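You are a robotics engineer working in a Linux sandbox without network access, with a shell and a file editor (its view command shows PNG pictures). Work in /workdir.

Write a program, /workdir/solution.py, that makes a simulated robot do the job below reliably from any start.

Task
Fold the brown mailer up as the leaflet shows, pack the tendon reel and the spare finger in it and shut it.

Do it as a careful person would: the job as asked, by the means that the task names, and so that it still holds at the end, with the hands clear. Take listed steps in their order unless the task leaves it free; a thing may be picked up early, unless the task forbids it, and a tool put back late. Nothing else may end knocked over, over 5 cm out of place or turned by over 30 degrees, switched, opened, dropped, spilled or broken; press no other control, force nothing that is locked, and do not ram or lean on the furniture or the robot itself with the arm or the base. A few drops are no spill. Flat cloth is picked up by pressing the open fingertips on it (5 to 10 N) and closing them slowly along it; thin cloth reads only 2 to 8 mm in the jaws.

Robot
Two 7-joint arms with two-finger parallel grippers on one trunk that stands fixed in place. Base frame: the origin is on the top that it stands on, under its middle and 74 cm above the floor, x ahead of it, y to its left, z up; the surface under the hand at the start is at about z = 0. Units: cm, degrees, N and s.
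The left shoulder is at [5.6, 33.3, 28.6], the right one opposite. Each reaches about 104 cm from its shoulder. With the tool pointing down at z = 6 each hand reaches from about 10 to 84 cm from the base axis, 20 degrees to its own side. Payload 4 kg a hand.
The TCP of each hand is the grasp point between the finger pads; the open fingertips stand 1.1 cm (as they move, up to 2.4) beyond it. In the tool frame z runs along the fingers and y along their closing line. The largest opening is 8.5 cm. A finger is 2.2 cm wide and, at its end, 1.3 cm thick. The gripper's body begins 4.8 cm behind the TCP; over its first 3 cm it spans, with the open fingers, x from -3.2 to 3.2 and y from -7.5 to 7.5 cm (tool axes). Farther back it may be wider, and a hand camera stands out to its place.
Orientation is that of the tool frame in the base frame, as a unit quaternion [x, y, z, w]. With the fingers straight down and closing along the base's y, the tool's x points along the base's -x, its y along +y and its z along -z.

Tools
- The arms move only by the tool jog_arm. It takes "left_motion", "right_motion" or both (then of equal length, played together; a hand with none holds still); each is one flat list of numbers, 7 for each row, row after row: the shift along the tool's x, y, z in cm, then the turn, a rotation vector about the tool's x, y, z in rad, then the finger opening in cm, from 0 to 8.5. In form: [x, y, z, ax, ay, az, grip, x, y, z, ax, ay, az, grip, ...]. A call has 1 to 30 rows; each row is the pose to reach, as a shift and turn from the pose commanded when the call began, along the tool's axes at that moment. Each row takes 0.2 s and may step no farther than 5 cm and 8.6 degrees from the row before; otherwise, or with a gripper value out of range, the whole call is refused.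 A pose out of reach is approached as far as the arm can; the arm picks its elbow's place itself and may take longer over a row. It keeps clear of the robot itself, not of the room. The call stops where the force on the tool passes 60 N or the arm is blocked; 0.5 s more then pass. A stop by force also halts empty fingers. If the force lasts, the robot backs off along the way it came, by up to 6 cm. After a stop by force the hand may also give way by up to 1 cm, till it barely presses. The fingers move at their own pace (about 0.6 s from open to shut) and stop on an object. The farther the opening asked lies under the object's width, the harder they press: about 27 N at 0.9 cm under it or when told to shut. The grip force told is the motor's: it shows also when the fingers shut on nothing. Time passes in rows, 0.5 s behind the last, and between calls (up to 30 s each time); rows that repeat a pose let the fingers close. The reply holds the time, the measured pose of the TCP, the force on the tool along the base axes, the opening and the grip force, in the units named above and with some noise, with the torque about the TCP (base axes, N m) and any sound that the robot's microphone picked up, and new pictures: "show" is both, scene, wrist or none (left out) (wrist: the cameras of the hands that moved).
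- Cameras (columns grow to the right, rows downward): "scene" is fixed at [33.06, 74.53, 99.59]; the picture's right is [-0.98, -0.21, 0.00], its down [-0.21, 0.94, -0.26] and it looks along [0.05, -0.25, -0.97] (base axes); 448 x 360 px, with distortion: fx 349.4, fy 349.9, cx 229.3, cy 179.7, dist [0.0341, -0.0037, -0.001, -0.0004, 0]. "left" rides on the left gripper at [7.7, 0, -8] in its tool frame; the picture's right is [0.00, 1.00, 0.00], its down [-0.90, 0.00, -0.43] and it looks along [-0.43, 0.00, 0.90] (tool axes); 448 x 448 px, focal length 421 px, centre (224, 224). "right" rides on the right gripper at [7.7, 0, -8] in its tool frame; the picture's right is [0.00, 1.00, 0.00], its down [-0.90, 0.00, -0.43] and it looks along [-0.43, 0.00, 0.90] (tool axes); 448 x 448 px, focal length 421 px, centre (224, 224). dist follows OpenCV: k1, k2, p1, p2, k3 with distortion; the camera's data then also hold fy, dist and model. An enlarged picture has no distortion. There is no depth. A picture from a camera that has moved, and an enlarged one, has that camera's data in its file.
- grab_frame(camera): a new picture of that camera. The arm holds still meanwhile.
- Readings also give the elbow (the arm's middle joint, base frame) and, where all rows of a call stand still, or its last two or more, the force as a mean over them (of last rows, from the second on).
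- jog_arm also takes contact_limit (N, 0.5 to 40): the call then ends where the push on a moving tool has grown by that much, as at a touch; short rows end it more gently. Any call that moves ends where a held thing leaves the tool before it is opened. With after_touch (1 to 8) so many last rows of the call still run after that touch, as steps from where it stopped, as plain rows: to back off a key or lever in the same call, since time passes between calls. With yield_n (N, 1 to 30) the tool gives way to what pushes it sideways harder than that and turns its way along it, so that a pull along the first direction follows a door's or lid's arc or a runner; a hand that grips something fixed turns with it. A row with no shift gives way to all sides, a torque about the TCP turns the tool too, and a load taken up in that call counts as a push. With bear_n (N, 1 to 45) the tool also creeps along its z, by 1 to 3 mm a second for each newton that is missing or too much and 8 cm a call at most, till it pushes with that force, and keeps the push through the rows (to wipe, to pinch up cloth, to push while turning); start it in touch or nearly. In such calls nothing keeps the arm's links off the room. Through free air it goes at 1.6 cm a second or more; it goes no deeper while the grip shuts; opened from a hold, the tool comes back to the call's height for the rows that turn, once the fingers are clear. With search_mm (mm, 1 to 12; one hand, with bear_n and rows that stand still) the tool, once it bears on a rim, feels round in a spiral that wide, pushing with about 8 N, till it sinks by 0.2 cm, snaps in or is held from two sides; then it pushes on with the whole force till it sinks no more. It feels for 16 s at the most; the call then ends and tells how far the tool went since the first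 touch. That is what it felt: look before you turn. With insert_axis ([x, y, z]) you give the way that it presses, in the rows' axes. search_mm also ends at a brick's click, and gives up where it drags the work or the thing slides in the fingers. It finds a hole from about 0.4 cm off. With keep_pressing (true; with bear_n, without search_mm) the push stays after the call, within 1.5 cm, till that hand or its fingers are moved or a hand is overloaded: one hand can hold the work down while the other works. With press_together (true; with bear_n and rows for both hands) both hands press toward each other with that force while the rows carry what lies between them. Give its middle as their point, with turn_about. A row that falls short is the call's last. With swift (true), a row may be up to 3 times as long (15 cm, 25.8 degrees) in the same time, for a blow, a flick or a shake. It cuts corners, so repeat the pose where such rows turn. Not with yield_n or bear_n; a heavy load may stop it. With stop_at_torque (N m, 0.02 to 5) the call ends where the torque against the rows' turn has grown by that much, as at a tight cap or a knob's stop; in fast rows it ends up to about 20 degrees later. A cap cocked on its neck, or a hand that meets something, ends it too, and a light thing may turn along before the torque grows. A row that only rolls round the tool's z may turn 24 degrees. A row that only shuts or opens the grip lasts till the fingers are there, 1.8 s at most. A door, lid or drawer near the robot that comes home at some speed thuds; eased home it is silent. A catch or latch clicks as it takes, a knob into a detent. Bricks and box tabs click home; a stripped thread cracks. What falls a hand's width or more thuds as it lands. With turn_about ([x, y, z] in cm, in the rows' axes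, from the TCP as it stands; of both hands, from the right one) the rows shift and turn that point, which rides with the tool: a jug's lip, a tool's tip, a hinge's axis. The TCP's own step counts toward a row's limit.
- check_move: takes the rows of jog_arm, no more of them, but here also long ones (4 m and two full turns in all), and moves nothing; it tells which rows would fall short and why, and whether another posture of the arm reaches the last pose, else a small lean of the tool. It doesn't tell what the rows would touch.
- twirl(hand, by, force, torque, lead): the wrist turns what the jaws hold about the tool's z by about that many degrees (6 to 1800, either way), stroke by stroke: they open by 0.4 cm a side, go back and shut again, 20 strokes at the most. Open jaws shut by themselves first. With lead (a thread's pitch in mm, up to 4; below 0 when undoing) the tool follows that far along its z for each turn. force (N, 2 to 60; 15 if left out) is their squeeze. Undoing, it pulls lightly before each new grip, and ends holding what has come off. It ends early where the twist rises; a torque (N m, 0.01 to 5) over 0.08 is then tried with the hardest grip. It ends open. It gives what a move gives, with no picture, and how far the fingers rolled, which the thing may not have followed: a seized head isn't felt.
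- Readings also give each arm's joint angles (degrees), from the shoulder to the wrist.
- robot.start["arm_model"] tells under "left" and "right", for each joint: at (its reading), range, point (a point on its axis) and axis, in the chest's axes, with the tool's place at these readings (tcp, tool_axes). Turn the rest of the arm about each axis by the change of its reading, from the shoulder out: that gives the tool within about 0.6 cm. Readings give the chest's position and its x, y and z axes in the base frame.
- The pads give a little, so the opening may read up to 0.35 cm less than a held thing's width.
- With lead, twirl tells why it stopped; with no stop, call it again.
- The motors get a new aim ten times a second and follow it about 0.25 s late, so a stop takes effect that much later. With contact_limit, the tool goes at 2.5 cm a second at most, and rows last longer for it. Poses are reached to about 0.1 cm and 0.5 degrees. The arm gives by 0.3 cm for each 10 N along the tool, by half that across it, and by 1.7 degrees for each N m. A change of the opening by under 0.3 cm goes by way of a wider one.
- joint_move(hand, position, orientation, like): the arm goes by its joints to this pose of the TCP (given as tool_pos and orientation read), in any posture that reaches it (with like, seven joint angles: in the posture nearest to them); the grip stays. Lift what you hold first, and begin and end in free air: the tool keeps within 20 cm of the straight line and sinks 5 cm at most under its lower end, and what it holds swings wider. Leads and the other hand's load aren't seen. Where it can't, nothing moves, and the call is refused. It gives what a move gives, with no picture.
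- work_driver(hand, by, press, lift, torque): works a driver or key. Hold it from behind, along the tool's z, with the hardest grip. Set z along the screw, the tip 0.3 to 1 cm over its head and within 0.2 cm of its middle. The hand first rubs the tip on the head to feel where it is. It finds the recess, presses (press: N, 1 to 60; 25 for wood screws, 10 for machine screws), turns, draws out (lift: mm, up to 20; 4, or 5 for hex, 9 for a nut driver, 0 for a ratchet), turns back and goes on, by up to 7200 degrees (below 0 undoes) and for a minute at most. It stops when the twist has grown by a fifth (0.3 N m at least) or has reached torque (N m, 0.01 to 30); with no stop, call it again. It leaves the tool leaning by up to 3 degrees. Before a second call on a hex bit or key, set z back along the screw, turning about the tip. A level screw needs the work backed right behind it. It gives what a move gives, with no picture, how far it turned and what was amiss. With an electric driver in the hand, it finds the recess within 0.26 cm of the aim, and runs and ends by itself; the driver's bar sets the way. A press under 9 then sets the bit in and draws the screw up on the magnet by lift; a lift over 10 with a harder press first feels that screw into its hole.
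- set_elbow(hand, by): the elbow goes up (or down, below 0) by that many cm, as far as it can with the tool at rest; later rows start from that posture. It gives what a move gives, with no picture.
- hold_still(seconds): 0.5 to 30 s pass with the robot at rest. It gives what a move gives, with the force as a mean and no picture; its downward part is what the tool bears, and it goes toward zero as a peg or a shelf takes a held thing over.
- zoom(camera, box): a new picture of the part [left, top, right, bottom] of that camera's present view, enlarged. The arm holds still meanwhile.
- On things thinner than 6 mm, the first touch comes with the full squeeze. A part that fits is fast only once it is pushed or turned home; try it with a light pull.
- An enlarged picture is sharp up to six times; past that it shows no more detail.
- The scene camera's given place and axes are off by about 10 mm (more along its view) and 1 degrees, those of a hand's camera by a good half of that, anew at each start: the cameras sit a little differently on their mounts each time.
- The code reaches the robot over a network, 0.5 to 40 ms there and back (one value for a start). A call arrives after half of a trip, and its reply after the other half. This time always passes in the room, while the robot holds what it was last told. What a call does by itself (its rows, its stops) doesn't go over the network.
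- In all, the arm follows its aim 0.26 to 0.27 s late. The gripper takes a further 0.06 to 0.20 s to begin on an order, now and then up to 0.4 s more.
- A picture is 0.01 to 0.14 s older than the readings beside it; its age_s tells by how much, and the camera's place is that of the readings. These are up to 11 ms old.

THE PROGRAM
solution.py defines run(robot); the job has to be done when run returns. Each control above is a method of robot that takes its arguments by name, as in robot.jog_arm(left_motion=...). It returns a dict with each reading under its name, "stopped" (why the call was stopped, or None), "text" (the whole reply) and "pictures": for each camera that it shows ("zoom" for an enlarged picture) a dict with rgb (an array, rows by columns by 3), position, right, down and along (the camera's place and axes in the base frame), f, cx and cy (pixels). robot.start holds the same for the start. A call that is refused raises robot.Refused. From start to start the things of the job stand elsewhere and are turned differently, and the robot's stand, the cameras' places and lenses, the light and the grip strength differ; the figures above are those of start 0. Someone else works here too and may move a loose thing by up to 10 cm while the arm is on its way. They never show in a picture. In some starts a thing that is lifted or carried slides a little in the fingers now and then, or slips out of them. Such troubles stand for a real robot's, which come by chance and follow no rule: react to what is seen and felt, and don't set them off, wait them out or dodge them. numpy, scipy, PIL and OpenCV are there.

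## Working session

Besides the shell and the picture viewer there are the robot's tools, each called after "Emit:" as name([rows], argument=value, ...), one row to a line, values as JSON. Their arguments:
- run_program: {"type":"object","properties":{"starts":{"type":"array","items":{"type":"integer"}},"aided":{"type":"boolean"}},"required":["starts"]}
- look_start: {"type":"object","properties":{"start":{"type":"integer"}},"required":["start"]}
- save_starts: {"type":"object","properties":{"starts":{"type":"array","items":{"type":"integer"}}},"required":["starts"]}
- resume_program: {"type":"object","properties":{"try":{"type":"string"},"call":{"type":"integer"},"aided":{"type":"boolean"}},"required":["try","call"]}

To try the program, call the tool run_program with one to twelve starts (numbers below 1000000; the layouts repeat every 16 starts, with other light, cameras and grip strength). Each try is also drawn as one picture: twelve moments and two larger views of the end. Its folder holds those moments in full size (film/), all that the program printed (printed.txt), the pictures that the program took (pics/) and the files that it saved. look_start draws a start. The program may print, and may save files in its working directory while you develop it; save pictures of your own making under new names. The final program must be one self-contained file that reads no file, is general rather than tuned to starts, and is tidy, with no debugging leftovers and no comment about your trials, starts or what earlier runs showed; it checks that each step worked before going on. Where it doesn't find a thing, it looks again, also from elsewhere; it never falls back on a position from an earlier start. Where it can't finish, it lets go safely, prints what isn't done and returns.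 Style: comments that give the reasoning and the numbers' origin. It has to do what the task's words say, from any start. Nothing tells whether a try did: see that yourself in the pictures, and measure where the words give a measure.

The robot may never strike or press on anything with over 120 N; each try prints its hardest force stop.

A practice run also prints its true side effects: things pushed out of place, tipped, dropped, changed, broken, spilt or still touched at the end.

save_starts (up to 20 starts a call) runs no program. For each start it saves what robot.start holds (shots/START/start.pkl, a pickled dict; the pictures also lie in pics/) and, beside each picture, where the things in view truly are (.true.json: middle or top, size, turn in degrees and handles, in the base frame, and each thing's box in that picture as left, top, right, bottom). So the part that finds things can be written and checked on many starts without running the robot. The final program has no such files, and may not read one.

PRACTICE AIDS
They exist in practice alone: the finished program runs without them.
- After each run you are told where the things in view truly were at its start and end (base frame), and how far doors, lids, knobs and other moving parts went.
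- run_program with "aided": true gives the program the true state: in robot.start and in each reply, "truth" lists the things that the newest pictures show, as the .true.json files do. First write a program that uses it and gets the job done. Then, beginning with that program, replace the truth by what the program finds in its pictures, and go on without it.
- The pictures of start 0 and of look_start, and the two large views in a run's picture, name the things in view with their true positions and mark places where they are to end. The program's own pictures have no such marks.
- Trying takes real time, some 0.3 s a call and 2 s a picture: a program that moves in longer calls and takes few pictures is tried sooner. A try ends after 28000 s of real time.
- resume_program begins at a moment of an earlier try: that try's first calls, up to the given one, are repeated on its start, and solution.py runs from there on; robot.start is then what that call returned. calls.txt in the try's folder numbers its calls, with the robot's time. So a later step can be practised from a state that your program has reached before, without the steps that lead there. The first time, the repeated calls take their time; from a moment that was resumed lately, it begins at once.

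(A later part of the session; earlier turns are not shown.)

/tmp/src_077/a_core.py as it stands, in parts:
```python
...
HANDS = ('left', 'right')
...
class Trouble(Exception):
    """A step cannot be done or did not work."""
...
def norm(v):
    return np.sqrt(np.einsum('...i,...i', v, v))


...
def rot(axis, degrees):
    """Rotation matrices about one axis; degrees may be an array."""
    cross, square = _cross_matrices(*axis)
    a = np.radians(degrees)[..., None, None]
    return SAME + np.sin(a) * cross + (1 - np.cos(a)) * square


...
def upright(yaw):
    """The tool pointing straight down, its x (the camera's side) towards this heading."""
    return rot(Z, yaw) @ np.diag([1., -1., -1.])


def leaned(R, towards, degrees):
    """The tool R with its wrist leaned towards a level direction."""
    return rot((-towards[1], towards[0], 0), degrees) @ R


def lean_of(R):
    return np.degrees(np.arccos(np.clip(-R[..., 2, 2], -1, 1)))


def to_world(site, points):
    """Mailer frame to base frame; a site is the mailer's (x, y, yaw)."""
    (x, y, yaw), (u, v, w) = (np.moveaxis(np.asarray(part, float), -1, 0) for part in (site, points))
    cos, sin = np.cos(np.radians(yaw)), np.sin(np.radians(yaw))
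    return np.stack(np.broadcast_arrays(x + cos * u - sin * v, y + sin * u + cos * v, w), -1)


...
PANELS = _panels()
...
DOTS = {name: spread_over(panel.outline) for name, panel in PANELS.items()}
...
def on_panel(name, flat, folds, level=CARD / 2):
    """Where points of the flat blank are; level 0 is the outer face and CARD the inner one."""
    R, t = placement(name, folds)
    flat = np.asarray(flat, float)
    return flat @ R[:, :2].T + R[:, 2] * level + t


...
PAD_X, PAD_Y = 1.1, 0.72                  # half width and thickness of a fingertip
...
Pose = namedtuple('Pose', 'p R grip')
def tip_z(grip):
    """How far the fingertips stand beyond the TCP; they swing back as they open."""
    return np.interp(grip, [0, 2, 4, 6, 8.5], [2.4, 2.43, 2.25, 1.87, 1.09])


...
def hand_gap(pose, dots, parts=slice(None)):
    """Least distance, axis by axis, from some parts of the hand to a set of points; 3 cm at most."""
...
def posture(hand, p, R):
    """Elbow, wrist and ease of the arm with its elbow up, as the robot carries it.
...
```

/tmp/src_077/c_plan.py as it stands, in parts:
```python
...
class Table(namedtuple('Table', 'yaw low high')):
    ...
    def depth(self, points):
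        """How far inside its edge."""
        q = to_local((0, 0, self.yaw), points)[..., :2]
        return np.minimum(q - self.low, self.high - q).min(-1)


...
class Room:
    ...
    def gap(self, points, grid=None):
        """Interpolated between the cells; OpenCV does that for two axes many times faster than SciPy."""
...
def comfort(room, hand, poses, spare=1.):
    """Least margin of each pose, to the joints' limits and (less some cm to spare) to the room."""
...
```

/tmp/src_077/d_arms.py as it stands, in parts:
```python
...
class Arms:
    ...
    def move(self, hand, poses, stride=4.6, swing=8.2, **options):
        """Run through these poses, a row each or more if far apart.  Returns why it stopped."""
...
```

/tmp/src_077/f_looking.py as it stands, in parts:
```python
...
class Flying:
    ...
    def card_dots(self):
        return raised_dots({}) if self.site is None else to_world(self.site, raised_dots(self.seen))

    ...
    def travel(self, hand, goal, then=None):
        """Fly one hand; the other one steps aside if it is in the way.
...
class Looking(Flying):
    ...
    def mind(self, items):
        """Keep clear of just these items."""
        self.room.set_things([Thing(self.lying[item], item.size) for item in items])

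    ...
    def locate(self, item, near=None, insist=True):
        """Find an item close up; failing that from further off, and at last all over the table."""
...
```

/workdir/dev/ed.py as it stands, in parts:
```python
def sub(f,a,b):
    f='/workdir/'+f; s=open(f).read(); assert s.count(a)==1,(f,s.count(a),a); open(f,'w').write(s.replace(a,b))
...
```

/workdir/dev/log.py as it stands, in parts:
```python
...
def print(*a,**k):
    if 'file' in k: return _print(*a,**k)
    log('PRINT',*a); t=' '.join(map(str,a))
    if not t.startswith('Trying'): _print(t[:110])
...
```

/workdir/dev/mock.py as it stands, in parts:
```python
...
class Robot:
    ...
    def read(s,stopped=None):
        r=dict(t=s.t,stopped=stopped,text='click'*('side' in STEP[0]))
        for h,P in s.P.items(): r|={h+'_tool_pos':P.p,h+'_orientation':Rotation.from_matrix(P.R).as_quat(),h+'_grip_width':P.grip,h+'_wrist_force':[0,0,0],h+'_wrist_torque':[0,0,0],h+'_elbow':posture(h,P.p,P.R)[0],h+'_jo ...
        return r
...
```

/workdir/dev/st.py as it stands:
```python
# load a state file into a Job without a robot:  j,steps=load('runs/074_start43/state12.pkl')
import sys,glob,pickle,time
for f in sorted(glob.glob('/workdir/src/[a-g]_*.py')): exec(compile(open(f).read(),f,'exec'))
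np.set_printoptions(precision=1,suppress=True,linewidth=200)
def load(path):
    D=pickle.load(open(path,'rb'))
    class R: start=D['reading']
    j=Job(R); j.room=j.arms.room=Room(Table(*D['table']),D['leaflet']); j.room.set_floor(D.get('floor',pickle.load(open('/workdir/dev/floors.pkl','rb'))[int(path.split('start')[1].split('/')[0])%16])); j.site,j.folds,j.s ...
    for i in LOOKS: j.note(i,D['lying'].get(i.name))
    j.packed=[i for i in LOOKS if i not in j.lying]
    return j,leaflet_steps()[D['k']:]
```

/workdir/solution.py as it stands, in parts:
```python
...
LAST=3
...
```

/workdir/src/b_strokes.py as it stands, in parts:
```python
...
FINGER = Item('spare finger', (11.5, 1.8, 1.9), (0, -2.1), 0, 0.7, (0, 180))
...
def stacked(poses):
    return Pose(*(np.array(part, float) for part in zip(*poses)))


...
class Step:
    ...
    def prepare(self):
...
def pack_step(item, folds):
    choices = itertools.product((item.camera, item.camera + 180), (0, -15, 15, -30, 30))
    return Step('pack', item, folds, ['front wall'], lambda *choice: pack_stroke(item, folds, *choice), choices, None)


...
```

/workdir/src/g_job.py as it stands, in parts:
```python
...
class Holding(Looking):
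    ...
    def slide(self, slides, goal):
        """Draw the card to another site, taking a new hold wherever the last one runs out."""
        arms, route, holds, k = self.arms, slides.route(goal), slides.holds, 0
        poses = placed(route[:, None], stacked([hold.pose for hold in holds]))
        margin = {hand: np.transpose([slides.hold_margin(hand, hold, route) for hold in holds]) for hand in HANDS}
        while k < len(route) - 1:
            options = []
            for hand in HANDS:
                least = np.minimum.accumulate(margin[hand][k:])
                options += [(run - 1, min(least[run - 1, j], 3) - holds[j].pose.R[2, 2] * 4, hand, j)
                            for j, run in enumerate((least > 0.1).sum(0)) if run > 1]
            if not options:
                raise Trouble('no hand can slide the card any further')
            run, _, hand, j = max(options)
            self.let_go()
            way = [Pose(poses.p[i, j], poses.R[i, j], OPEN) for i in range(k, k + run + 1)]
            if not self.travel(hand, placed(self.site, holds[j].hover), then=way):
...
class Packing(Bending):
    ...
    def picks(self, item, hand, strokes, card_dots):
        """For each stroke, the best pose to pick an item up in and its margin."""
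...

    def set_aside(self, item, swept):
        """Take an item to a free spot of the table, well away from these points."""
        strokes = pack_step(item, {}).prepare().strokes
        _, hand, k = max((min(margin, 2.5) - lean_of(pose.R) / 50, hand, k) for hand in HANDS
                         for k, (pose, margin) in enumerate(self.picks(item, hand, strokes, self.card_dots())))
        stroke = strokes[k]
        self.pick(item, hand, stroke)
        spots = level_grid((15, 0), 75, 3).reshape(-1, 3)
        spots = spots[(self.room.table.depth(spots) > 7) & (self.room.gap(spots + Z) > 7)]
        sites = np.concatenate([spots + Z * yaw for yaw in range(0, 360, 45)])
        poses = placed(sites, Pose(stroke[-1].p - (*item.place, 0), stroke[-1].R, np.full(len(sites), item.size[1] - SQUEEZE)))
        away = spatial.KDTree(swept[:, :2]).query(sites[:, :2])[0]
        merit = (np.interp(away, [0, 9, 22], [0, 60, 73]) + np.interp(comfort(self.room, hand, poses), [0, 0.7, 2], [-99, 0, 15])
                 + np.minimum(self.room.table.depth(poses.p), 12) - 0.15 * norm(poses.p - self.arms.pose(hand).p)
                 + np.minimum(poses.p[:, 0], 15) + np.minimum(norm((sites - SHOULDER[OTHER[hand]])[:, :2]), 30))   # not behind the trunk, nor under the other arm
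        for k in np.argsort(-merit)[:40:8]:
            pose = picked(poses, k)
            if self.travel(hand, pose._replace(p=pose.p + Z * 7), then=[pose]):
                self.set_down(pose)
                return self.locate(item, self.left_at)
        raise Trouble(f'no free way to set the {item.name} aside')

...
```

```bash
cd /workdir && for r in runs/074_start* runs/076_start*; do awk '/== 13/,/== 15/' $r/log.txt | grep -v glance | cut -c1-130 | sed "s/^/${r#runs/} /" | cut -c 10- | grep -v -e PRINT -e "NOT DONE" -e "hold "; done | head -120
```

```text
36 1193s c372 == 13 bend the left lid wing [4320s] [ 30.8  41.4 113.9]
36 1193s c372   slide 34.0 [ 30.84  41.35 113.89] [ 36.84  11.35 443.89]
36 1258s c384    ~ left hand out of reach, approached as far as the arm can: row 6 (row 6: joint 1 at its end (1 is at the shoulder);
36 1271s c389    ~ left hand out of reach, approached as far as the arm can: row 2 (row 2: joint 1 at its end (1 is at the shoulder);
36 1274s c391    ~ left hand out of reach, approached as far as the arm can: row 1 (row 1: joint 1 at its end (1 is at the shoulder);
36 1277s c392    elbow right 7.7 from furniture, 4.8 off
36 1285s c396    ~ left hand out of reach, approached as far as the arm can: row 1 (row 1: joint 1 at its end (1 is at the shoulder);
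36 1289s c398    ~ left hand out of reach, approached as far as the arm can: row 1 (row 1: joint 1 at its end (1 is at the shoulder);
36 1300s c402    ~ left hand out of reach, approached as far as the arm can: row 4 (row 4: joint 1 at its end (1 is at the shoulder);
36 1303s c404    ~ left hand out of reach, approached as far as the arm can: row 1 (row 1: joint 1 at its end (1 is at the shoulder);
36 1306s c405    elbow right 7.8 from furniture, 4.9 off
36 1314s c409    ~ left hand out of reach, approached as far as the arm can: row 1 (row 1: joint 1 at its end (1 is at the shoulder);
36 1318s c411    ~ left hand out of reach, approached as far as the arm can: row 1 (row 1: joint 1 at its end (1 is at the shoulder);
36 1330s c416   find30 prior [-0.6  0.  -0.2] err [ 0.  -0.1 -0.2] 0.93/0.04 lwt=90(83) 
36 1336s c417    ~ left hand out of reach, approached as far as the arm can: row 11 (row 11: joint 1 at its end (1 is at the shoulder
36 1344s c419    ~ left hand out of reach, approached as far as the arm can: row 1 (row 1: joint 1 at its end (1 is at the shoulder);
36 1349s c421    ~ left hand out of reach, approached as far as the arm can: row 1 (row 1: joint 1 at its end (1 is at the shoulder);
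36 1378s c431   bend left m 1.3 axis [-0.4 -0.1  0.9] cam [-0.5 -0.8 -0.3] tip [-13.5  10.9   7.6]
36 1411s c442   find32 prior [-0.3  0.  -0.3] err [-0.1  0.  -0.1] 0.94/0.04 lwt=90(83) lwing=100(98) 
36 1411s c442 == 14 bend the right lid wing [4888s] [37.  12.  83.9]
36 1434s c449   bend left m 1.6 axis [ 0.4 -0.1  0.9] cam [ 0.5 -0.8 -0.3] tip [13.5 10.9  7.6]
36 1469s c460   find34 prior [-0.1  0.  -0.1] err [ 0.  -0.1 -0.1] 0.94/0.04 lwt=90(84) rwing=98(98) 
36 1469s c460 == 15 bend the tuck flap [5021s] [37.  12.1 83.9]
39 1044s c339 == 13 bend the left lid wing [3914s] [  29.1   40.5 -241.4]
39 1044s c339   slide 27.0 [  29.12   40.53 -241.44] [  32.12   61.53 -181.44]
39 1119s c352   find27 prior [0.2 0.  0.3] err [-0.1 -0.2  0.5] 0.95/0.04 liw=90(84) 
39 1140s c358   bend left m 1.5 axis [-0.4 -0.1  0.9] cam [-0.5 -0.8 -0.3] tip [-13.5  10.9   7.6]
39 1172s c369   find29 prior [-0.1  0.   0.6] err [-0.1 -0.1  0.3] 0.96/0.04 liw=90(84) lwing=98(98) 
39 1172s c369 == 14 bend the right lid wing [4324s] [  32.5   61.6 -181.7]
39 1194s c376   bend left m 1.8 axis [ 0.6 -0.4  0.7] cam [-0.  -0.9 -0.4] tip [13.  11.6  8. ]
39 1229s c387   find31 prior [ 0.  -0.1  0.6] err [-0.1  0.   0.3] 0.96/0.04 liw=90(84) rwing=99(98) 
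39 1229s c387 == 15 bend the tuck flap [4445s] [  32.4   61.5 -181.7]
40 1055s c337 == 13 bend the left lid wing [3888s] [33.3 25.1 30.1]
40 1055s c337   slide 16.0 [33.28 25.09 30.09] [ 27.28  13.09 360.09]
40 1125s c351   find25 prior [-0.3  0.   0.1] err [0.  0.  0.5] 0.93/0.04 rwt=90(83) riw=90(96) lwt=90(83) liw=90(96) 
40 1148s c358   bend right m 1.4 axis [-0.4 -0.4  0.8] cam [-0.  -0.9 -0.4] tip [-13.5  11.5   8. ]
40 1183s c369   find27 prior [-0.4  0.2  0. ] err [-0.1  0.   0.4] 0.94/0.04 rwt=90(83) riw=90(96) lwt=90(83) liw=90(96) lwing=99(98)
40 1183s c369 == 14 bend the right lid wing [4289s] [27.5 13.3  0.4]
40 1206s c376   bend right m 1.3 axis [ 0.4 -0.4  0.8] cam [0.  0.9 0.4] tip [13.5 11.5  8. ]
40 1209s c377   TROUBLE a finger met the card too early
40 1238s c389   find29 prior [0.3 0.1 1.3] err [ 0.  -0.1  0.6] 0.96/0.05 rwt=90(83) riw=90(96) lwt=90(83) liw=90(96) rwing=-2(-2) 
40 1257s c395   bend right m 1.4 axis [ 0.4 -0.4  0.8] cam [-0.5  0.7  0.6] tip [13.7 11.4  7.9]
40 1292s c407   find31 prior [ 0.3 -0.1  0.9] err [ 0.  -0.1  0.5] 0.95/0.04 rwt=90(83) riw=90(96) lwt=90(83) liw=90(96) rwing=99(98)
40 1292s c407 == 15 bend the tuck flap [4565s] [27.1 13.  -0.5]
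41 1412s c436 == 13 bend the left lid wing [4866s] [  30.7   59.7 -182.9]
41 1469s c443   bend left m 0.8 axis [-0.4 -0.1  0.9] cam [-0.5 -0.8 -0.3] tip [-13.5  10.9   7.6]
41 1504s c455   find33 prior [ 0.1  0.3 -0.1] err [0.1 0.  0.1] 0.96/0.04 rwt=90(83) riw=90(97) lwing=98(98) 
41 1504s c455 == 14 bend the right lid wing [5063s] [  30.7   60.  -182.9]
41 1525s c462   bend left m 1.7 axis [ 0.6 -0.4  0.7] cam [-0.  -0.9 -0.4] tip [13.  11.6  8. ]
41 1561s c473   find35 prior [ 0.  -0.1  0. ] err [ 0.1 -0.1  0.1] 0.95/0.04 rwt=90(83) riw=90(97) rwing=99(98) 
41 1561s c473 == 15 bend the tuck flap [5210s] [  30.7   60.1 -182.9]
49 1185s c497 == 13 bend the left lid wing [2530s] [  35.4   36.8 -225.4]
49 1210s c505   bend left m 1.2 axis [-0.4 -0.4  0.8] cam [ 0.9 -0.2  0.4] tip [-13.4  11.4   8.4]
49 1244s c519   find45 prior [0.  0.1 0.6] err [ 0.1 -0.2  0.5] 0.94/0.04 bw=84(84) lwing=98(96) 
49 1244s c519 == 14 bend the right lid wing [2636s] [  35.5   36.9 -225.5]
49 1266s c528   bend left m 1.8 axis [ 0.6 -0.4  0.7] cam [-0.  -0.9 -0.4] tip [13.  11.6  8. ]
49 1268s c529   TROUBLE a finger met the card too early
49 1290s c540   find47 prior [0.9 0.  0.6] err [0.  0.  0.4] 0.95/0.05 bw=84(84) 
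49 1314s c553   bend left m 1.3 axis [ 0.4 -0.4  0.8] cam [ 0.5 -0.7 -0.6] tip [13.7 11.4  7.9]
49 1342s c565   find49 prior [-0.1 -0.2  0.2] err [ 0.2 -0.1  0.5] 0.95/0.04 bw=83(84) rwing=95(95) 
49 1342s c565 == 15 bend the tuck flap [2810s] [  36.    36.6 -225.5]
50  950s c385 == 13 bend the left lid wing [2231s] [36.4 34.3 40.3]
50  950s c385   slide 40.0 [36.4  34.31 40.27] [ 42.4   61.31 170.27]
50 1008s c401   find31 prior [-0.2 -0.1  0.2] err [-0.1  0.1  0.5] 0.91/0.04 bw=85(85) rbe=90(78) row=90(16) rwt=90(24) riw=90(4) lwt
50 1021s c407   bend left m 1.2 axis [-0.4 -0.1  0.9] cam [-0.8 -0.4 -0.4] tip [-13.5  11.2   7.7]
50 1046s c418   find33 prior [ 0.   0.2 -0.6] err [ 0.   0.  -0.4] 0.90/0.04 bw=85(85) rbe=90(78) row=90(16) rwt=90(24) riw=90(4) lwt
50 1046s c418 == 14 bend the right lid wing [2383s] [ 42.1  61.4 170.6]
50 1059s c424   bend left m 1.6 axis [ 0.4 -0.1  0.9] cam [ 0.5 -0.8 -0.3] tip [13.5 10.9  7.6]
50 1086s c435   find35 prior [0.1 0.1 0.6] err [0.1 0.  0.6] 0.92/0.04 bw=85(85) rbe=90(78) row=90(16) rwt=90(24) riw=90(4) lwt=90(82
50 1086s c435 == 15 bend the tuck flap [2438s] [ 42.   61.4 170.6]
51  717s c309 == 13 bend the left lid wing [1695s] [  27.9   42.2 -248.7]
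51  717s c309   slide 24.0 [  27.88   42.18 -248.74] [  39.88   57.18 -188.74]
51  769s c323   find25 prior [-0.1  0.   0.4] err [-0.1  0.1  0.4] 0.94/0.04 bw=86(86) lwt=90(83) liw=90(97) 
51  783s c329   bend left m 1.5 axis [-0.4 -0.1  0.9] cam [-0.5 -0.8 -0.3] tip [-13.5  10.9   7.6]
51  808s c340   find27 prior [0.  0.  0.3] err [0.  0.  0.3] 0.95/0.04 bw=87(86) lwt=90(83) liw=90(97) lwing=97(96) 
51  808s c340 == 14 bend the right lid wing [1872s] [  39.8   57.1 -188.7]
51  824s c347   bend left m 1.6 axis [ 0.6 -0.4  0.7] cam [-0.  -0.9 -0.4] tip [13.  11.6  8. ]
51  826s c348   TROUBLE a finger met the card too early
51  846s c358   find29 prior [ 0.7 -0.2  0.2] err [-0.1 -0.1 -0.5] 0.95/0.04 bw=85(86) lwt=90(83) liw=90(97) 
51  865s c366   bend left m 1.4 axis [ 0.4 -0.4  0.8] cam [ 0.5 -0.7 -0.6] tip [13.7 11.4  7.9]
51  868s c367   TROUBLE a finger met the card too early
51  885s c377   find31 prior [ 0.7 -0.1  0.1] err [-0.1  0.1 -0.4] 0.92/0.04 bw=87(86) lwt=90(83) liw=90(97) 
51  899s c384   bend left m 1.3 axis [ 0.4 -0.4  0.8] cam [ 0.9  0.2 -0.4] tip [13.4 11.4  8.4]
51  924s c395   find33 prior [-0.1  0.2 -0.6] err [ 0.   0.1 -0.2] 0.96/0.04 bw=87(86) lwt=90(83) liw=90(97) rwing=98(97) 
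51  924s c395 == 15 bend the tuck flap [2088s] [  41.5   56.8 -190.2]
54 1488s c608 == 13 bend the left lid wing [3373s] [30.7 38.7 74.4]
54 1488s c608   slide 32.0 [30.66 38.65 74.39] [ 39.66  59.65 174.39]
54 1541s c622   find51 prior [-0.1  0.   0.1] err [0.  0.2 0.2] 0.92/0.04 bw=89(86) rbe=90(78) rfe=90(78) row=90(14) rwt=90(22) riw=9
54 1559s c629   bend left m 1.5 axis [-0.4 -0.1  0.9] cam [-0.5 -0.8 -0.3] tip [-13.5  10.9   7.6]
54 1585s c640   find53 prior [-0.1  0.3 -0.2] err [-0.2  0.1 -0.5] 0.93/0.04 bw=87(86) rbe=90(78) rfe=90(78) row=90(14) rwt=90(22) ri
54 1585s c640 == 14 bend the right lid wing [3554s] [ 39.7  59.4 173.5]
54 1599s c647   bend left m 1.8 axis [ 0.6 -0.4  0.7] cam [-0.  -0.9 -0.4] tip [13.  11.6  8. ]
54 1602s c648   TROUBLE a finger met the card too early
54 1623s c658   find55 prior [0.7 0.  0.4] err [ 0.   0.  -0.5] 0.90/0.04 bw=86(86) rbe=90(78) rfe=90(78) row=90(14) rwt=90(22) riw=9
54 1643s c667   bend left m 1.4 axis [ 0.4 -0.4  0.8] cam [ 0.5 -0.7 -0.6] tip [13.7 11.4  7.9]
54 1646s c668   TROUBLE a finger met the card too early
54 1664s c678   find57 prior [ 0.7 -0.1  0.6] err [ 0.   0.2 -0.3] 0.90/0.04 bw=88(86) rbe=90(78) rfe=90(78) row=90(14) rwt=90(22) ri
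54 1684s c686   bend left m 1.8 axis [ 0.7 -0.3  0.6] cam [0.3 0.9 0.1] tip [12.7 11.4  7.9]
54 1714s c697   find59 prior [-0.1  0.2 -0.4] err [ 0.   0.2 -0.2] 0.92/0.04 bw=88(86) rbe=90(78) rfe=90(78) row=90(14) rwt=90(22) ri
54 1714s c697 == 15 bend the tuck flap [3793s] [ 41.1  58.9 171.8]
59  879s c398 == 13 bend the left lid wing [1947s] [ 33.8  29.  109.6]
59  898s c405   bend left m 1.1 axis [-0.4 -0.1  0.9] cam [-0.  -1.  -0.1] tip [-13.5  11.2   7.6]
59  900s c406   TROUBLE a finger met the card too early
59  922s c416   find32 prior [-0.9 -0.2 -1.6] err [-0.1 -0.2 -0.1] 0.94/0.04 bw=86(86) 
59  938s c422   bend left m 1.1 axis [-0.4  0.2  0.9] cam [-0.5 -0.9 -0.1] tip [-13.1  10.7   7.4]
59  940s c423   TROUBLE a finger met the card too early
59  970s c434   find34 prior [-0.2  0.  -0.2] err [-0.1 -0.2 -0.4] 0.94/0.04 bw=86(86) 
59  997s c445   bend left m 1.2 axis [-0.4 -0.1  0.9] cam [0.  1.  0.1] tip [-13.5  11.2   7.6]
59 1026s c456   find36 prior [-0.2 -0.3 -0.6] err [-0.1 -0.1 -0.7] 0.95/0.04 bw=86(86) lwing=95(94) 
59 1026s c456 == 14 bend the right lid wing [2156s] [ 33.7  29.7 110.3]
59 1046s c463   bend left m 1.2 axis [ 0.4 -0.4  0.8] cam [ 0.5 -0.7 -0.6] tip [13.7 11.4  7.9]
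59 1074s c474   find38 prior [ 0.   0.  -0.6] err [ 0.  -0.1 -0.2] 0.93/0.05 bw=84(86) rwing=96(96) 
59 1074s c474 == 15 bend the tuck flap [2225s] [ 33.6  29.9 110.8]
```

```bash
cd /workdir && python - <<'E'
exec(open('dev/ed.py').read())
sub('src/g_job.py',"""        while k < len(route) - 1:
            options = []
""","""        # Where one hold has to take over from another, a narrower margin will do for a moment.
        allowance = np.clip(0.8 - np.hstack(list(margin.values())).max(1, keepdims=True), 0, 1)
        while k < len(route) - 1:
            options = []
""")
sub('src/g_job.py',"least = np.minimum.accumulate(margin[hand][k:])","least = np.minimum.accumulate((margin[hand] + allowance)[k:])")
sub('src/g_job.py',"""    def set_aside(self, item, swept):
        \"\"\"Take an item to a free spot of the table, well away from these points.\"\"\"
        strokes = pack_step(item, {}).prepare().strokes
        _, hand, k = max((min(margin, 2.5) - lean_of(pose.R) / 50, hand, k) for hand in HANDS
                         for k, (pose, margin) in enumerate(self.picks(item, hand, strokes, self.card_dots())))
        stroke = strokes[k]
""","""    def nudge(self, item):
        \"\"\"With the shut fingers, push an item that the jaws cannot get round 4 cm further into the open.\"\"\"
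        site, dots, options = self.lying[item], self.card_dots(), []
        card = to_world(self.site, np.concatenate([on_panel(name, DOTS[name], self.seen) for name in PANELS]))
        self.mind(set(self.lying) - {item})
        for hand, yaw, camera, lean in itertools.product(HANDS, item.yaws, range(0, 360, 90), (0, 20)):
            way = rot(Z, site[2] + yaw) @ Y
            R, end = leaned(upright(site[2] + yaw + camera), way, lean), site * [1, 1, 0] + way * 4
            path = [Pose(end - way * (item.size[1] / 2 + behind) + Z * height - R[:, 2] * tip_z(0), R, 0)
                    for behind, height in ((6.5, 9), (6.5, 0.9), (PAD_X, 0.9), (2, 9))]
            margin = min(comfort(self.room, hand, stacked(path), 0).min() + 0.7, *(hand_gap(pose, dots) for pose in path))
            openness = min(self.room.gap(end[None] + Z * 8)[0], self.room.table.depth(end) + 2.5, norm((card - end)[:, :2]).min())
            options += [(openness + min(margin, 1), hand, path, end)] * int(margin > 0.3)
        self.mind(self.lying)
        for _, hand, path, end in sorted(options, key=lambda option: -option[0])[:3]:
            if self.travel(hand, path[0], then=path):
                all(not self.arms.move(hand, [pose], contact_limit=6) for pose in path[1:3])
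                self.arms.move(hand, path[3:], stride=2)
                return self.locate(item, end + site * Z)
        raise Trouble(f'no hand can get at the {item.name}')

    def set_aside(self, item, swept):
        \"\"\"Take an item to a free spot of the table, well away from these points.\"\"\"
        strokes = pack_step(item, {}).prepare().strokes
        options = [(min(margin, 2.5) - lean_of(pose.R) / 50, hand, k) for hand in HANDS
                   for k, (pose, margin) in enumerate(self.picks(item, hand, strokes, self.card_dots())) if margin > 0.1]
        if not options:
            return self.nudge(item)
        _, hand, k = max(options)
        stroke = strokes[k]
""")
E
cp /tmp/mock/11/state12.pkl /tmp/s11.pkl; cp /tmp/mock/12/state8.pkl /tmp/s12.pkl
export OMP_NUM_THREADS=1; (timeout 200 python dev/mock.py 11 /tmp/s11.pkl 2>&1 | tail -3) & (timeout 200 python dev/mock.py 12 /tmp/s12.pkl 2>&1 | tail -3); wait; for s in 11 12; do cut -c1-150 /tmp/mock/$s/log.txt | grep -v -e find -e glance -e hold | head -40; done
```

```text
The mailer is folded, packed and shut.
12    70s cpu, sim 415s, calls 166
   0s c-1 == 12 pack the spare finger [2s] [28.4 26.  56. ]
   0s c1   set aside spare finger
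   0s c1   TROUBLE no hand can get at the spare finger
   9s c6   item spare finger [ 46.9  53.6 -49. ] 1.00 [0. 0. 0.]
   9s c6   NOT DONE
   9s c6 PRINT Trying again to pack the spare finger: no hand can get at the spare finger.
   9s c8   set aside spare finger
   9s c8   TROUBLE no hand can get at the spare finger
  19s c14   item spare finger [ 46.9  53.6 -49. ] 1.00 [0. 0. 0.]
  19s c14   NOT DONE
  19s c14 PRINT Trying again to pack the spare finger: no hand can get at the spare finger.
  19s c16   set aside spare finger
  19s c16   TROUBLE no hand can get at the spare finger
  28s c22   item spare finger [ 46.9  53.6 -49. ] 1.00 [0. 0. 0.]
  28s c22   NOT DONE
  28s c22 PRINT Trying again to pack the spare finger: no hand can get at the spare finger.
  28s c24   set aside spare finger
  28s c24   TROUBLE no hand can get at the spare finger
  37s c30   item spare finger [ 46.9  53.6 -49. ] 1.00 [0. 0. 0.]
  37s c30   NOT DONE
  37s c30 PRINT Trying again to pack the spare finger: no hand can get at the spare finger.
   0s c-1 == 8 roll in and lock the right side [2s] [ 17.5  44.1 -66. ]
   3s c1   slide 37.0 [ 17.5  44.1 -66. ] [32.5 23.1 24. ]
  57s c24   bend left m 1.2 axis [-0. -0.  1.] cam [ 0. -1.  0.] tip [18.4 -1.2  7.7]
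  72s c30 == 9 raise the left side [18s] [32.5 23.1 24. ]
  86s c36   bend right m 1.4 axis [-0.3 -0.   1. ] cam [0. 1. 0.] tip [-17.4  -2.4  -0.8]
 107s c44 == 10 roll in and lock the left side [18s] [32.5 23.1 24. ]
 117s c46   bend right m 1.0 axis [-0. -0.  1.] cam [ 0. -1.  0.] tip [-18.4  -1.2   7.7]
 137s c53 == 11 pack the tendon reel [19s] [32.5 23.1 24. ]
 140s c55       no route 1 right [ 84.  50.  30. -27. -27.  36.] [150.  54.  27.  -0.  -0.  -0.] 0 1.2s
 140s c55       no route 2 right [ 84.  50.  30. -27. -27.  36.] [150.  54.  27.  -0.  -0.  -0.] 0 1.3s
 144s c56       no route 3 right [ 84.  50.  30. -27. -27.  36.] [150.  54.  27.  -0.  -0.  -0.] 0 1.2s
 144s c56       no route 4 right [ 84.  50.  30. -27. -27.  36.] [150.  54.  27.  -0.  -0.  -0.] 0 1.6s
 144s c56   TROUBLE the left hand cannot get at the tendon reel
 150s c59   item tendon reel [ 24.   -24.     3.11] 1.00 [0. 0. 0.]
 150s c59   NOT DONE
 150s c59 PRINT Trying again to pack the tendon reel: the left hand cannot get at the tendon reel.
 152s c60   item tendon reel [ 24.   -24.     3.11] 1.00 [0. 0. 0.]
 168s c68   touch True z 3.32 of 2.62 [0. 0. 0.] [0. 0. 0.]
 173s c72   item tendon reel [32.76 24.97  0.  ] 1.00 [0. 0. 0.]
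 173s c72 == 12 pack the spare finger [26s] [32.5 23.1 24. ]
 173s c72       no route 5 right [  57.   60.   20.   14.  -14. -117.] [150.  54.  27.  -0.  -0. -90.] 0 1.4s
 173s c72       no route 6 right [  57.   60.   20.   14.  -14. -117.] [150.  30.  27.  -0.  -0.  -0.] 0 1.6s
 173s c72       no route 7 left [ 3. 38. 35. 14. 14. -3.] [ -64.   54.   12.  -15.   -1. -112.] 0 1.3s
 173s c72       no route 8 left [ 3. 38. 35. 14. 14. -3.] [ -64.   54.   12.  -15.   -1. -112.] 0 1.2s
 175s c73       no route 9 right [  57.   60.   20.   14.  -14. -117.] [150.  54.  27.  -0.  -0. -90.] 0 1.5s
 175s c73       no route 10 right [  57.   60.   20.   14.  -14. -117.] [150.  30.  27.  -0.  -0.  -0.] 0 2.2s
 175s c73       no route 11 left [30. 30. 34.  0.  0. -0.] [ -64.   54.   12.  -15.   -1. -112.] 0 2.5s
 175s c73       no route 12 left [30. 30. 34.  0.  0. -0.] [ -64.   54.   12.  -15.   -1. -112.] 0 2.3s
 175s c73   TROUBLE the left hand cannot get at the spare finger
 185s c78   item spare finger [ 29.67 -15.33   4.03] 1.00 [0. 0. 0.]
 185s c78   NOT DONE
 185s c78 PRINT Trying again to pack the spare finger: the left hand cannot get at the spare finger.
 197s c80   item spare finger [ 29.67 -15.33   4.03] 1.00 [0. 0. 0.]
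 215s c88   touch True z 3.83 of 3.13 [0. 0. 0.] [0. 0. 0.]
 220s c92   item spare finger [33.35 21.18  0.  ] 1.00 [0. 0. 0.]
 220s c92 == 13 bend the left lid wing [42s] [32.5 23.1 24. ]
 220s c92   slide 34.0 [32.5 23.1 24. ] [ 14.5  20.1 254. ]
 266s c110   bend left m 1.7 axis [-0.6  0.1  0.8] cam [-0.4 -0.9 -0.1] tip [-12.5  10.9   7.5]
 288s c119 == 14 bend the right lid wing [57s] [  14.5   20.1 -106. ]
 301s c123   bend left m 1.8 axis [ 0.6 -0.4  0.7] cam [0.  0.9 0.4] tip [13.  11.6  8. ]
```

```bash
cd /workdir && cat > /tmp/t3.py <<'E'
exec(open('/workdir/dev/st.py').read())
j,steps=load('/tmp/start11/state12.pkl')
item=FINGER; site=j.lying[item]; j.mind([])
for hand, yaw, camera, lean in itertools.product(['left'], item.yaws, range(0, 360, 90), (0, 20)):
    way = rot(Z, site[2] + yaw) @ Y
    R, end = leaned(upright(site[2] + yaw + camera), way, lean), site * [1, 1, 0] + way * 4
    path = [Pose(end - way * (item.size[1] / 2 + behind) + Z * height - R[:, 2] * tip_z(0), R, 0)
            for behind, height in ((6.5, 9), (6.5, 0.9), (PAD_X, 0.9), (2, 9))]
    P=stacked(path)
    print(yaw,camera,lean,way,comfort(j.room,hand,P,0),posture(hand,P.p,P.R)[2],j.room.table.depth(end))
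E
python /tmp/t3.py; pgrep -af mock
```

```text
0 0 0 [0.8 0.7 0. ] [ 2.1  2.1 -3.3 -2.1] [ 9.9  5.6  7.7 11.3] 0.4455122897126813
0 0 20 [0.8 0.7 0. ] [-0.9 -0.9 -6.3 -4.1] [13.6 16.  12.5 11.6] 0.4455122897126813
0 90 0 [0.8 0.7 0. ] [ 2.9 -0.8 -5.5  2.5] [ 9.9  5.6  7.7 11.3] 0.4455122897126813
0 90 20 [0.8 0.7 0. ] [-1.1 -4.5 -9.1 -1.1] [13.6 16.  12.5 11.6] 0.4455122897126813
0 180 0 [0.8 0.7 0. ] [ 2.1  2.1 -3.3 -2.1] [ 9.9  5.6  7.7 11.3] 0.4455122897126813
0 180 20 [0.8 0.7 0. ] [-0.9 -1.4 -6.3 -4.1] [13.6 15.2 12.5 11.6] 0.4455122897126813
0 270 0 [0.8 0.7 0. ] [-1.2 -1.2 -1.6 -1.5] [-1.2 -1.2 -1.6 -1.5] 0.4455122897126813
0 270 20 [0.8 0.7 0. ] [-2.5 -2.7 -2.7 -2.6] [-2.5 -2.7 -2.7 -2.6] 0.4455122897126813
180 0 0 [-0.8 -0.7  0. ] [-2.6 -4.6  0.7 -0.2] [12.1  8.3  6.1 10.6] 8.42602469179127
180 0 20 [-0.8 -0.7  0. ] [-0.7 -2.7 -2.1  0.2] [ 1.2 -2.7 -2.1  0.2] 8.42602469179127
180 90 0 [-0.8 -0.7  0. ] [-1.7 -1.7 -1.3 -1.3] [-1.7 -1.7 -1.3 -1.3] 8.42602469179127
180 90 20 [-0.8 -0.7  0. ] [ 1.2 -2.5 -2.1  0.2] [ 1.2 -2.5 -2.1  0.2] 8.42602469179127
180 180 0 [-0.8 -0.7  0. ] [-2.6 -4.6  0.7 -0.2] [12.1  8.3  6.1 10.6] 8.42602469179127
180 180 20 [-0.8 -0.7  0. ] [-0.7 -2.5 -2.1  0.2] [ 1.2 -2.5 -2.1  0.2] 8.42602469179127
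180 270 0 [-0.8 -0.7  0. ] [ 0.7 -5.6 -2.1  2.5] [12.1  8.3  6.1 10.6] 8.42602469179127
180 270 20 [-0.8 -0.7  0. ] [ 1.2 -2.5 -2.1  0.2] [ 1.2 -2.5 -2.1  0.2] 8.42602469179127
```

```bash
cd /workdir && sed -i 's/item.yaws, range(0, 360, 90), (0, 20)):/item.yaws, range(0, 360, 30), (0, 10, 20, 40)):/' src/g_job.py && export OMP_NUM_THREADS=1; timeout 25 python dev/mock.py 11 /tmp/s11.pkl 2>&1 | tail -3;  cut -c1-150 /tmp/mock/11/log.txt | grep -v -e find -e glance -e hold | head -14; ./build
```

```text
   0s c-1 == 12 pack the spare finger [1s] [28.4 26.  56. ]
```

```bash
cd /workdir && export OMP_NUM_THREADS=1; ( timeout 150 python dev/mock.py 11 /tmp/s11.pkl > /tmp/m11.out 2>&1 & ) ; rm -rf /tmp/src_079; cp -r src /tmp/src_079; cp solution.py dev/sol_079.py; tail -3 solution.py | cut -c1-80; grep -c "^LAST" solution.py
```

```text
        P and P.dump_stats('run.prof')
    except Exception: traceback.print_exc(file=LOGF); LOGF.flush(); print('CRASH
    log('end',f'[{time.time()-T0:.0f}s, cpu {time.process_time():.0f}]',' '.join
1
```

Emit:
run_program(starts=[60,61,62,63,64,65,66,69,70,72,73,74], aided=true)

```text
start 60: the program did not end by itself; ended at 617 s after 261 calls; force stops 0; side effects: none; picture: runs/079_start60/film.png
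truly, at the start (base frame, cm): brown mailer middle [17.5, 20.1, 0.1], turned -76.0 degrees; tendon reel middle [40.1, 41.9, 0.9], turned -162.0 degrees; brown mailer inside top [17.9, 20.2, 0.3], turned -76.0 degrees; spare finger middle [27.2, 47.2, 1.0], turned -86.0 degrees; lid middle [54.4, 61.5, 27.4], turned -135.0 degrees; silica gel jar middle [54.4, 61.5, 21.9], turned -135.0 degrees; desiccant pot middle [61.5, 71.4, 17.8], turned -135.0 degrees; leaflet middle [47.7, 7.7, 13.3], turned -130.0 degrees; brown mailer right lid wing middle [35.7, 14.5, 0.1], turned to 0.0 degrees (shut 90.0, open 0.0); brown mailer right back ear middle [27.9, 11.8, 0.1], turned to 0.0 degrees (shut 90.0, open 0.0); brown mailer right inner wall middle [22.1, 2.4, 0.1], turned to -0.0 degrees (shut 90.0, open 0.0); brown mailer right wall top middle [21.3, 5.5, 0.1], turned to -0.0 degrees (shut 90.0, open 0.0); brown mailer right outer wall middle [20.5, 8.7, 0.1], turned to -0.0 degrees (shut 90.0, open 0.0); brown mailer lid middle [33.2, 24.1, 0.1], turned to -0.0 degrees (shut 90.0, open 0.0); brown mailer back wall middle [25.4, 22.1, 0.1], turned to -0.0 degrees (shut 90.0, open 0.0); brown mailer tuck flap middle [40.6, 26.0, 0.1], turned to -0.0 degrees (shut 90.0, open 0.0)
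truly, at the end (base frame, cm): brown mailer middle [18.5, 48.6, 0.1], turned -64.0 degrees; tendon reel middle [48.1, 36.1, 0.9], turned 133.0 degrees; brown mailer inside top [18.9, 48.8, 0.3], turned -64.0 degrees; spare finger middle [30.2, -15.2, 1.0], turned 45.0 degrees; brown mailer left front ear middle [11.1, 54.5, 3.6], turned to 86.9 degrees (shut 90.0, open 0.0); brown mailer front wall middle [12.9, 45.9, 2.9], turned to 67.8 degrees (shut 90.0, open 0.0); brown mailer left back ear middle [17.4, 57.5, 3.0], turned to 89.1 degrees (shut 90.0, open 0.0); brown mailer left outer wall middle [13.4, 59.2, 0.1], turned to 0.0 degrees (shut 90.0, open 0.0); brown mailer left lid wing middle [21.8, 61.2, 10.0], turned to 0.2 degrees (shut 90.0, open 0.0); brown mailer back wall middle [23.1, 50.8, 3.2], turned to 89.8 degrees (shut 90.0, open 0.0); brown mailer lid middle [26.1, 52.3, 9.9], turned to -40.9 degrees (shut 90.0, open 0.0); brown mailer right front ear middle [17.6, 36.3, 2.8], turned to -0.0 degrees (shut 90.0, open 0.0); leaflet middle [47.9, 7.6, 13.3], turned -129.0 degrees; brown mailer tuck flap middle [30.7, 54.5, 15.7], turned to -0.1 degrees (shut 90.0, open 0.0); brown mailer right lid wing middle [30.5, 43.3, 10.0], turned to 0.3 degrees (shut 90.0, open 0.0); brown mailer right outer wall middle [23.6, 38.0, 0.1], turned to 0.1 degrees (shut 90.0, open 0.0)
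truly, parts that move: brown mailer right lid wing turns from 90 (shut) to 0 (open) degrees: 0 at the start, 0 to 0.4 on the way, 0.3 at the end; brown mailer right back ear turns from 90 (shut) to 0 (open) degrees: 0 at the start, -80.3 to 0.5 on the way, -44.1 at the end; brown mailer right inner wall turns from 90 (shut) to 0 (open) degrees: -0 at the start, -0 to 1 on the way, -0 at the end; brown mailer right wall top turns from 90 (shut) to 0 (open) degrees: -0 at the start, -0.8 to 0.1 on the way, -0.1 at the end; brown mailer right outer wall turns from 90 (shut) to 0 (open) degrees: -0 at the start, -0.1 to 0.9 on the way, 0.1 at the end; brown mailer lid turns from 90 (shut) to 0 (open) degrees: -0 at the start, -78.9 to 42.5 on the way, -40.9 at the end; brown mailer back wall turns from 90 (shut) to 0 (open) degrees: -0 at the start, -0.5 to 141.2 on the way, 89.8 at the end; brown mailer tuck flap turns from 90 (shut) to 0 (open) degrees: -0 at the start, -1.8 to 7.8 on the way, -0.1 at the end

start 61: the program ran to its end; ended at 873 s after 482 calls; force stops 2, the hardest at 60 N; side effects: none; picture: runs/079_start61/film.png
truly, at the start (base frame, cm): brown mailer middle [12.5, 10.9, 0.1], turned -80.0 degrees; tendon reel middle [18.9, 32.5, 0.9], turned -85.0 degrees; brown mailer inside top [12.8, 11.0, 0.3], turned -80.0 degrees; spare finger middle [33.0, 35.0, 1.0], turned -45.0 degrees; filament dryer plug middle [63.8, 68.0, 31.0], turned -90.0 degrees; leaflet middle [49.2, 5.1, 13.3], turned -93.0 degrees; lid middle [15.0, 62.0, 27.4], turned -90.0 degrees; silica gel jar middle [15.0, 62.0, 21.9], turned -90.0 degrees; brown mailer right lid wing middle [30.1, 3.8, 0.1], turned to 0.0 degrees (shut 90.0, open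 0.0); brown mailer tuck flap middle [36.0, 14.9, 0.1], turned to -0.0 degrees (shut 90.0, open 0.0); brown mailer lid middle [28.4, 13.6, 0.1], turned to -0.0 degrees (shut 90.0, open 0.0); brown mailer right back ear middle [22.1, 1.7, 0.1], turned to 0.0 degrees (shut 90.0, open 0.0); desiccant pot middle [13.0, 74.0, 17.8], turned -90.0 degrees; brown mailer back wall middle [20.5, 12.3, 0.1], turned to -0.0 degrees (shut 90.0, open 0.0); brown mailer right outer wall middle [14.4, -0.7, 0.1], turned to -0.0 degrees (shut 90.0, open 0.0); brown mailer right wall top middle [15.0, -3.9, 0.1], turned to -0.0 degrees (shut 90.0, open 0.0)
truly, at the end (base frame, cm): brown mailer middle [13.7, 10.5, 0.1], turned -86.0 degrees; tendon reel middle [19.5, 32.6, 0.9], turned -84.0 degrees; brown mailer inside top [14.1, 10.5, 0.3], turned -86.0 degrees; spare finger middle [33.0, 35.0, 1.0], turned -45.0 degrees; leaflet middle [50.0, 4.8, 13.3], turned -93.0 degrees; brown mailer right lid wing middle [30.5, 1.6, 0.1], turned to 0.4 degrees (shut 90.0, open 0.0); brown mailer front wall middle [5.7, 10.0, 0.7], turned to 11.6 degrees (shut 90.0, open 0.0); brown mailer right front ear middle [6.5, -0.7, 0.7], turned to -0.9 degrees (shut 90.0, open 0.0); brown mailer right back ear middle [22.4, 0.4, 0.2], turned to 1.3 degrees (shut 90.0, open 0.0); brown mailer lid middle [29.9, 11.5, 0.1], turned to 0.0 degrees (shut 90.0, open 0.0); brown mailer right outer wall middle [14.5, -1.2, 0.2], turned to 0.4 degrees (shut 90.0, open 0.0); brown mailer tuck flap middle [37.5, 12.0, 0.1], turned to -0.0 degrees (shut 90.0, open 0.0); brown mailer right wall top middle [14.7, -4.5, 0.2], turned to -0.1 degrees (shut 90.0, open 0.0); brown mailer back wall middle [21.9, 11.0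, 0.1], turned to 0.0 degrees (shut 90.0, open 0.0); brown mailer left front ear middle [5.1, 20.6, 0.7], turned to -0.0 degrees (shut 90.0, open 0.0); brown mailer right inner wall middle [14.9, -7.8, 0.2], turned to -0.1 degrees (shut 90.0, open 0.0)
truly, parts that move: brown mailer right lid wing turns from 90 (shut) to 0 (open) degrees: 0 at the start, 0 to 0.4 on the way, 0.4 at the end; brown mailer tuck flap turns from 90 (shut) to 0 (open) degrees: -0 at the start, -0 to -0 on the way, -0 at the end; brown mailer lid turns from 90 (shut) to 0 (open) degrees: -0 at the start, -0 to 0.2 on the way, 0 at the end; brown mailer right back ear turns from 90 (shut) to 0 (open) degrees: 0 at the start, 0 to 1.4 on the way, 1.3 at the end; brown mailer back wall turns from 90 (shut) to 0 (open) degrees: -0 at the start, -0 to -0 on the way, 0 at the end; brown mailer right outer wall turns from 90 (shut) to 0 (open) degrees: -0 at the start, -0 to 0.8 on the way, 0.4 at the end; brown mailer right wall top turns from 90 (shut) to 0 (open) degrees: -0 at the start, -0.1 to 0.1 on the way, -0.1 at the end; brown mailer left lid wing turns from 90 (shut) to 0 (open) degrees: 0 at the start, 0 to 0.2 on the way, 0.2 at the end
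Giving up: it failed time and again. Not done: raise the front wall; raise the back wall; set the back wall up

start 62: the program ran to its end; ended at 1464 s after 611 calls; force stops 10, the hardest at 70 N; side effects: none; picture: runs/079_start62/film.png
truly, at the start (base frame, cm): brown mailer middle [19.0, -21.0, 0.1], turned 99.0 degrees; tendon reel middle [28.0, -43.8, 0.9], turned 81.0 degrees; brown mailer inside top [18.6, -21.1, 0.3], turned 99.0 degrees; spare finger middle [19.8, -55.6, 1.0], turned -101.0 degrees; lid middle [10.0, -77.0, 27.4], turned 90.0 degrees; silica gel jar middle [10.0, -77.0, 21.9], turned 90.0 degrees; desiccant pot middle [12.0, -89.0, 17.8], turned 90.0 degrees; brown mailer right front ear middle [25.3, -9.2, 0.1], turned to -0.0 degrees (shut 90.0, open 0.0)
truly, at the end (base frame, cm): brown mailer middle [15.6, 11.4, 0.1], turned 32.0 degrees; tendon reel middle [15.7, 13.4, 1.1], turned 112.0 degrees; brown mailer inside top [15.4, 11.7, 0.3], turned 32.0 degrees; spare finger middle [19.8, -55.6, 1.0], turned -101.0 degrees; brown mailer tuck flap middle [7.8, 24.0, 14.8], turned to 0.1 degrees (shut 90.0, open 0.0); brown mailer lid middle [10.7, 19.2, 9.6], turned to -43.1 degrees (shut 90.0, open 0.0); brown mailer right lid wing middle [19.2, 24.5, 9.6], turned to 0.3 degrees (shut 90.0, open 0.0); brown mailer right wall top middle [22.8, 15.9, 6.2], turned to 93.9 degrees (shut 90.0, open 0.0); brown mailer left lid wing middle [2.3, 14.0, 9.6], turned to -0.6 degrees (shut 90.0, open 0.0); brown mailer left wall top middle [8.4, 6.9, 6.2], turned to 94.0 degrees (shut 90.0, open 0.0); brown mailer front wall middle [18.3, 7.0, 3.1], turned to 89.5 degrees (shut 90.0, open 0.0); brown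 mailer right inner wall middle [22.5, 15.7, 3.2], turned to 85.4 degrees (shut 90.0, open 0.0); brown mailer right outer wall middle [23.0, 16.0, 3.2], turned to 89.5 degrees (shut 90.0, open 0.0); brown mailer back wall middle [12.8, 15.9, 3.2], turned to 86.1 degrees (shut 90.0, open 0.0); desiccant pot middle [12.0, -89.0, 17.8], turned 90.0 degrees; brown mailer left inner wall middle [8.7, 7.1, 3.2], turned to 85.3 degrees (shut 90.0, open 0.0)
truly, parts that move: brown mailer right front ear turns from 90 (shut) to 0 (open) degrees: -0 at the start, -1 to 89.5 on the way, 89.4 at the end; brown mailer right outer wall turns from 90 (shut) to 0 (open) degrees: -0 at the start, -1.2 to 89.8 on the way, 89.5 at the end; brown mailer right wall top turns from 90 (shut) to 0 (open) degrees: -0 at the start, -1 to 95.6 on the way, 93.9 at the end; brown mailer right inner wall turns from 90 (shut) to 0 (open) degrees: -0 at the start, -0 to 107.6 on the way, 85.4 at the end; brown mailer right back ear turns from 90 (shut) to 0 (open) degrees: 0 at the start, -80.3 to 122.8 on the way, 89.4 at the end; brown mailer right lid wing turns from 90 (shut) to 0 (open) degrees: 0 at the start, 0 to 0.4 on the way, 0.3 at the end; brown mailer back wall turns from 90 (shut) to 0 (open) degrees: -0 at the start, -0.3 to 142.7 on the way, 86.1 at the end; brown mailer lid turns from 90 (shut) to 0 (open) degrees: -0 at the start, -78.5 to 34.2 on the way, -43.1 at the end
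Giving up: it failed time and again. Not done: pack the spare finger; bend the left lid wing; bend the right l

start 63: the program ran to its end; ended at 1115 s after 459 calls; force stops 0; side effects: none; picture: runs/079_start63/film.png
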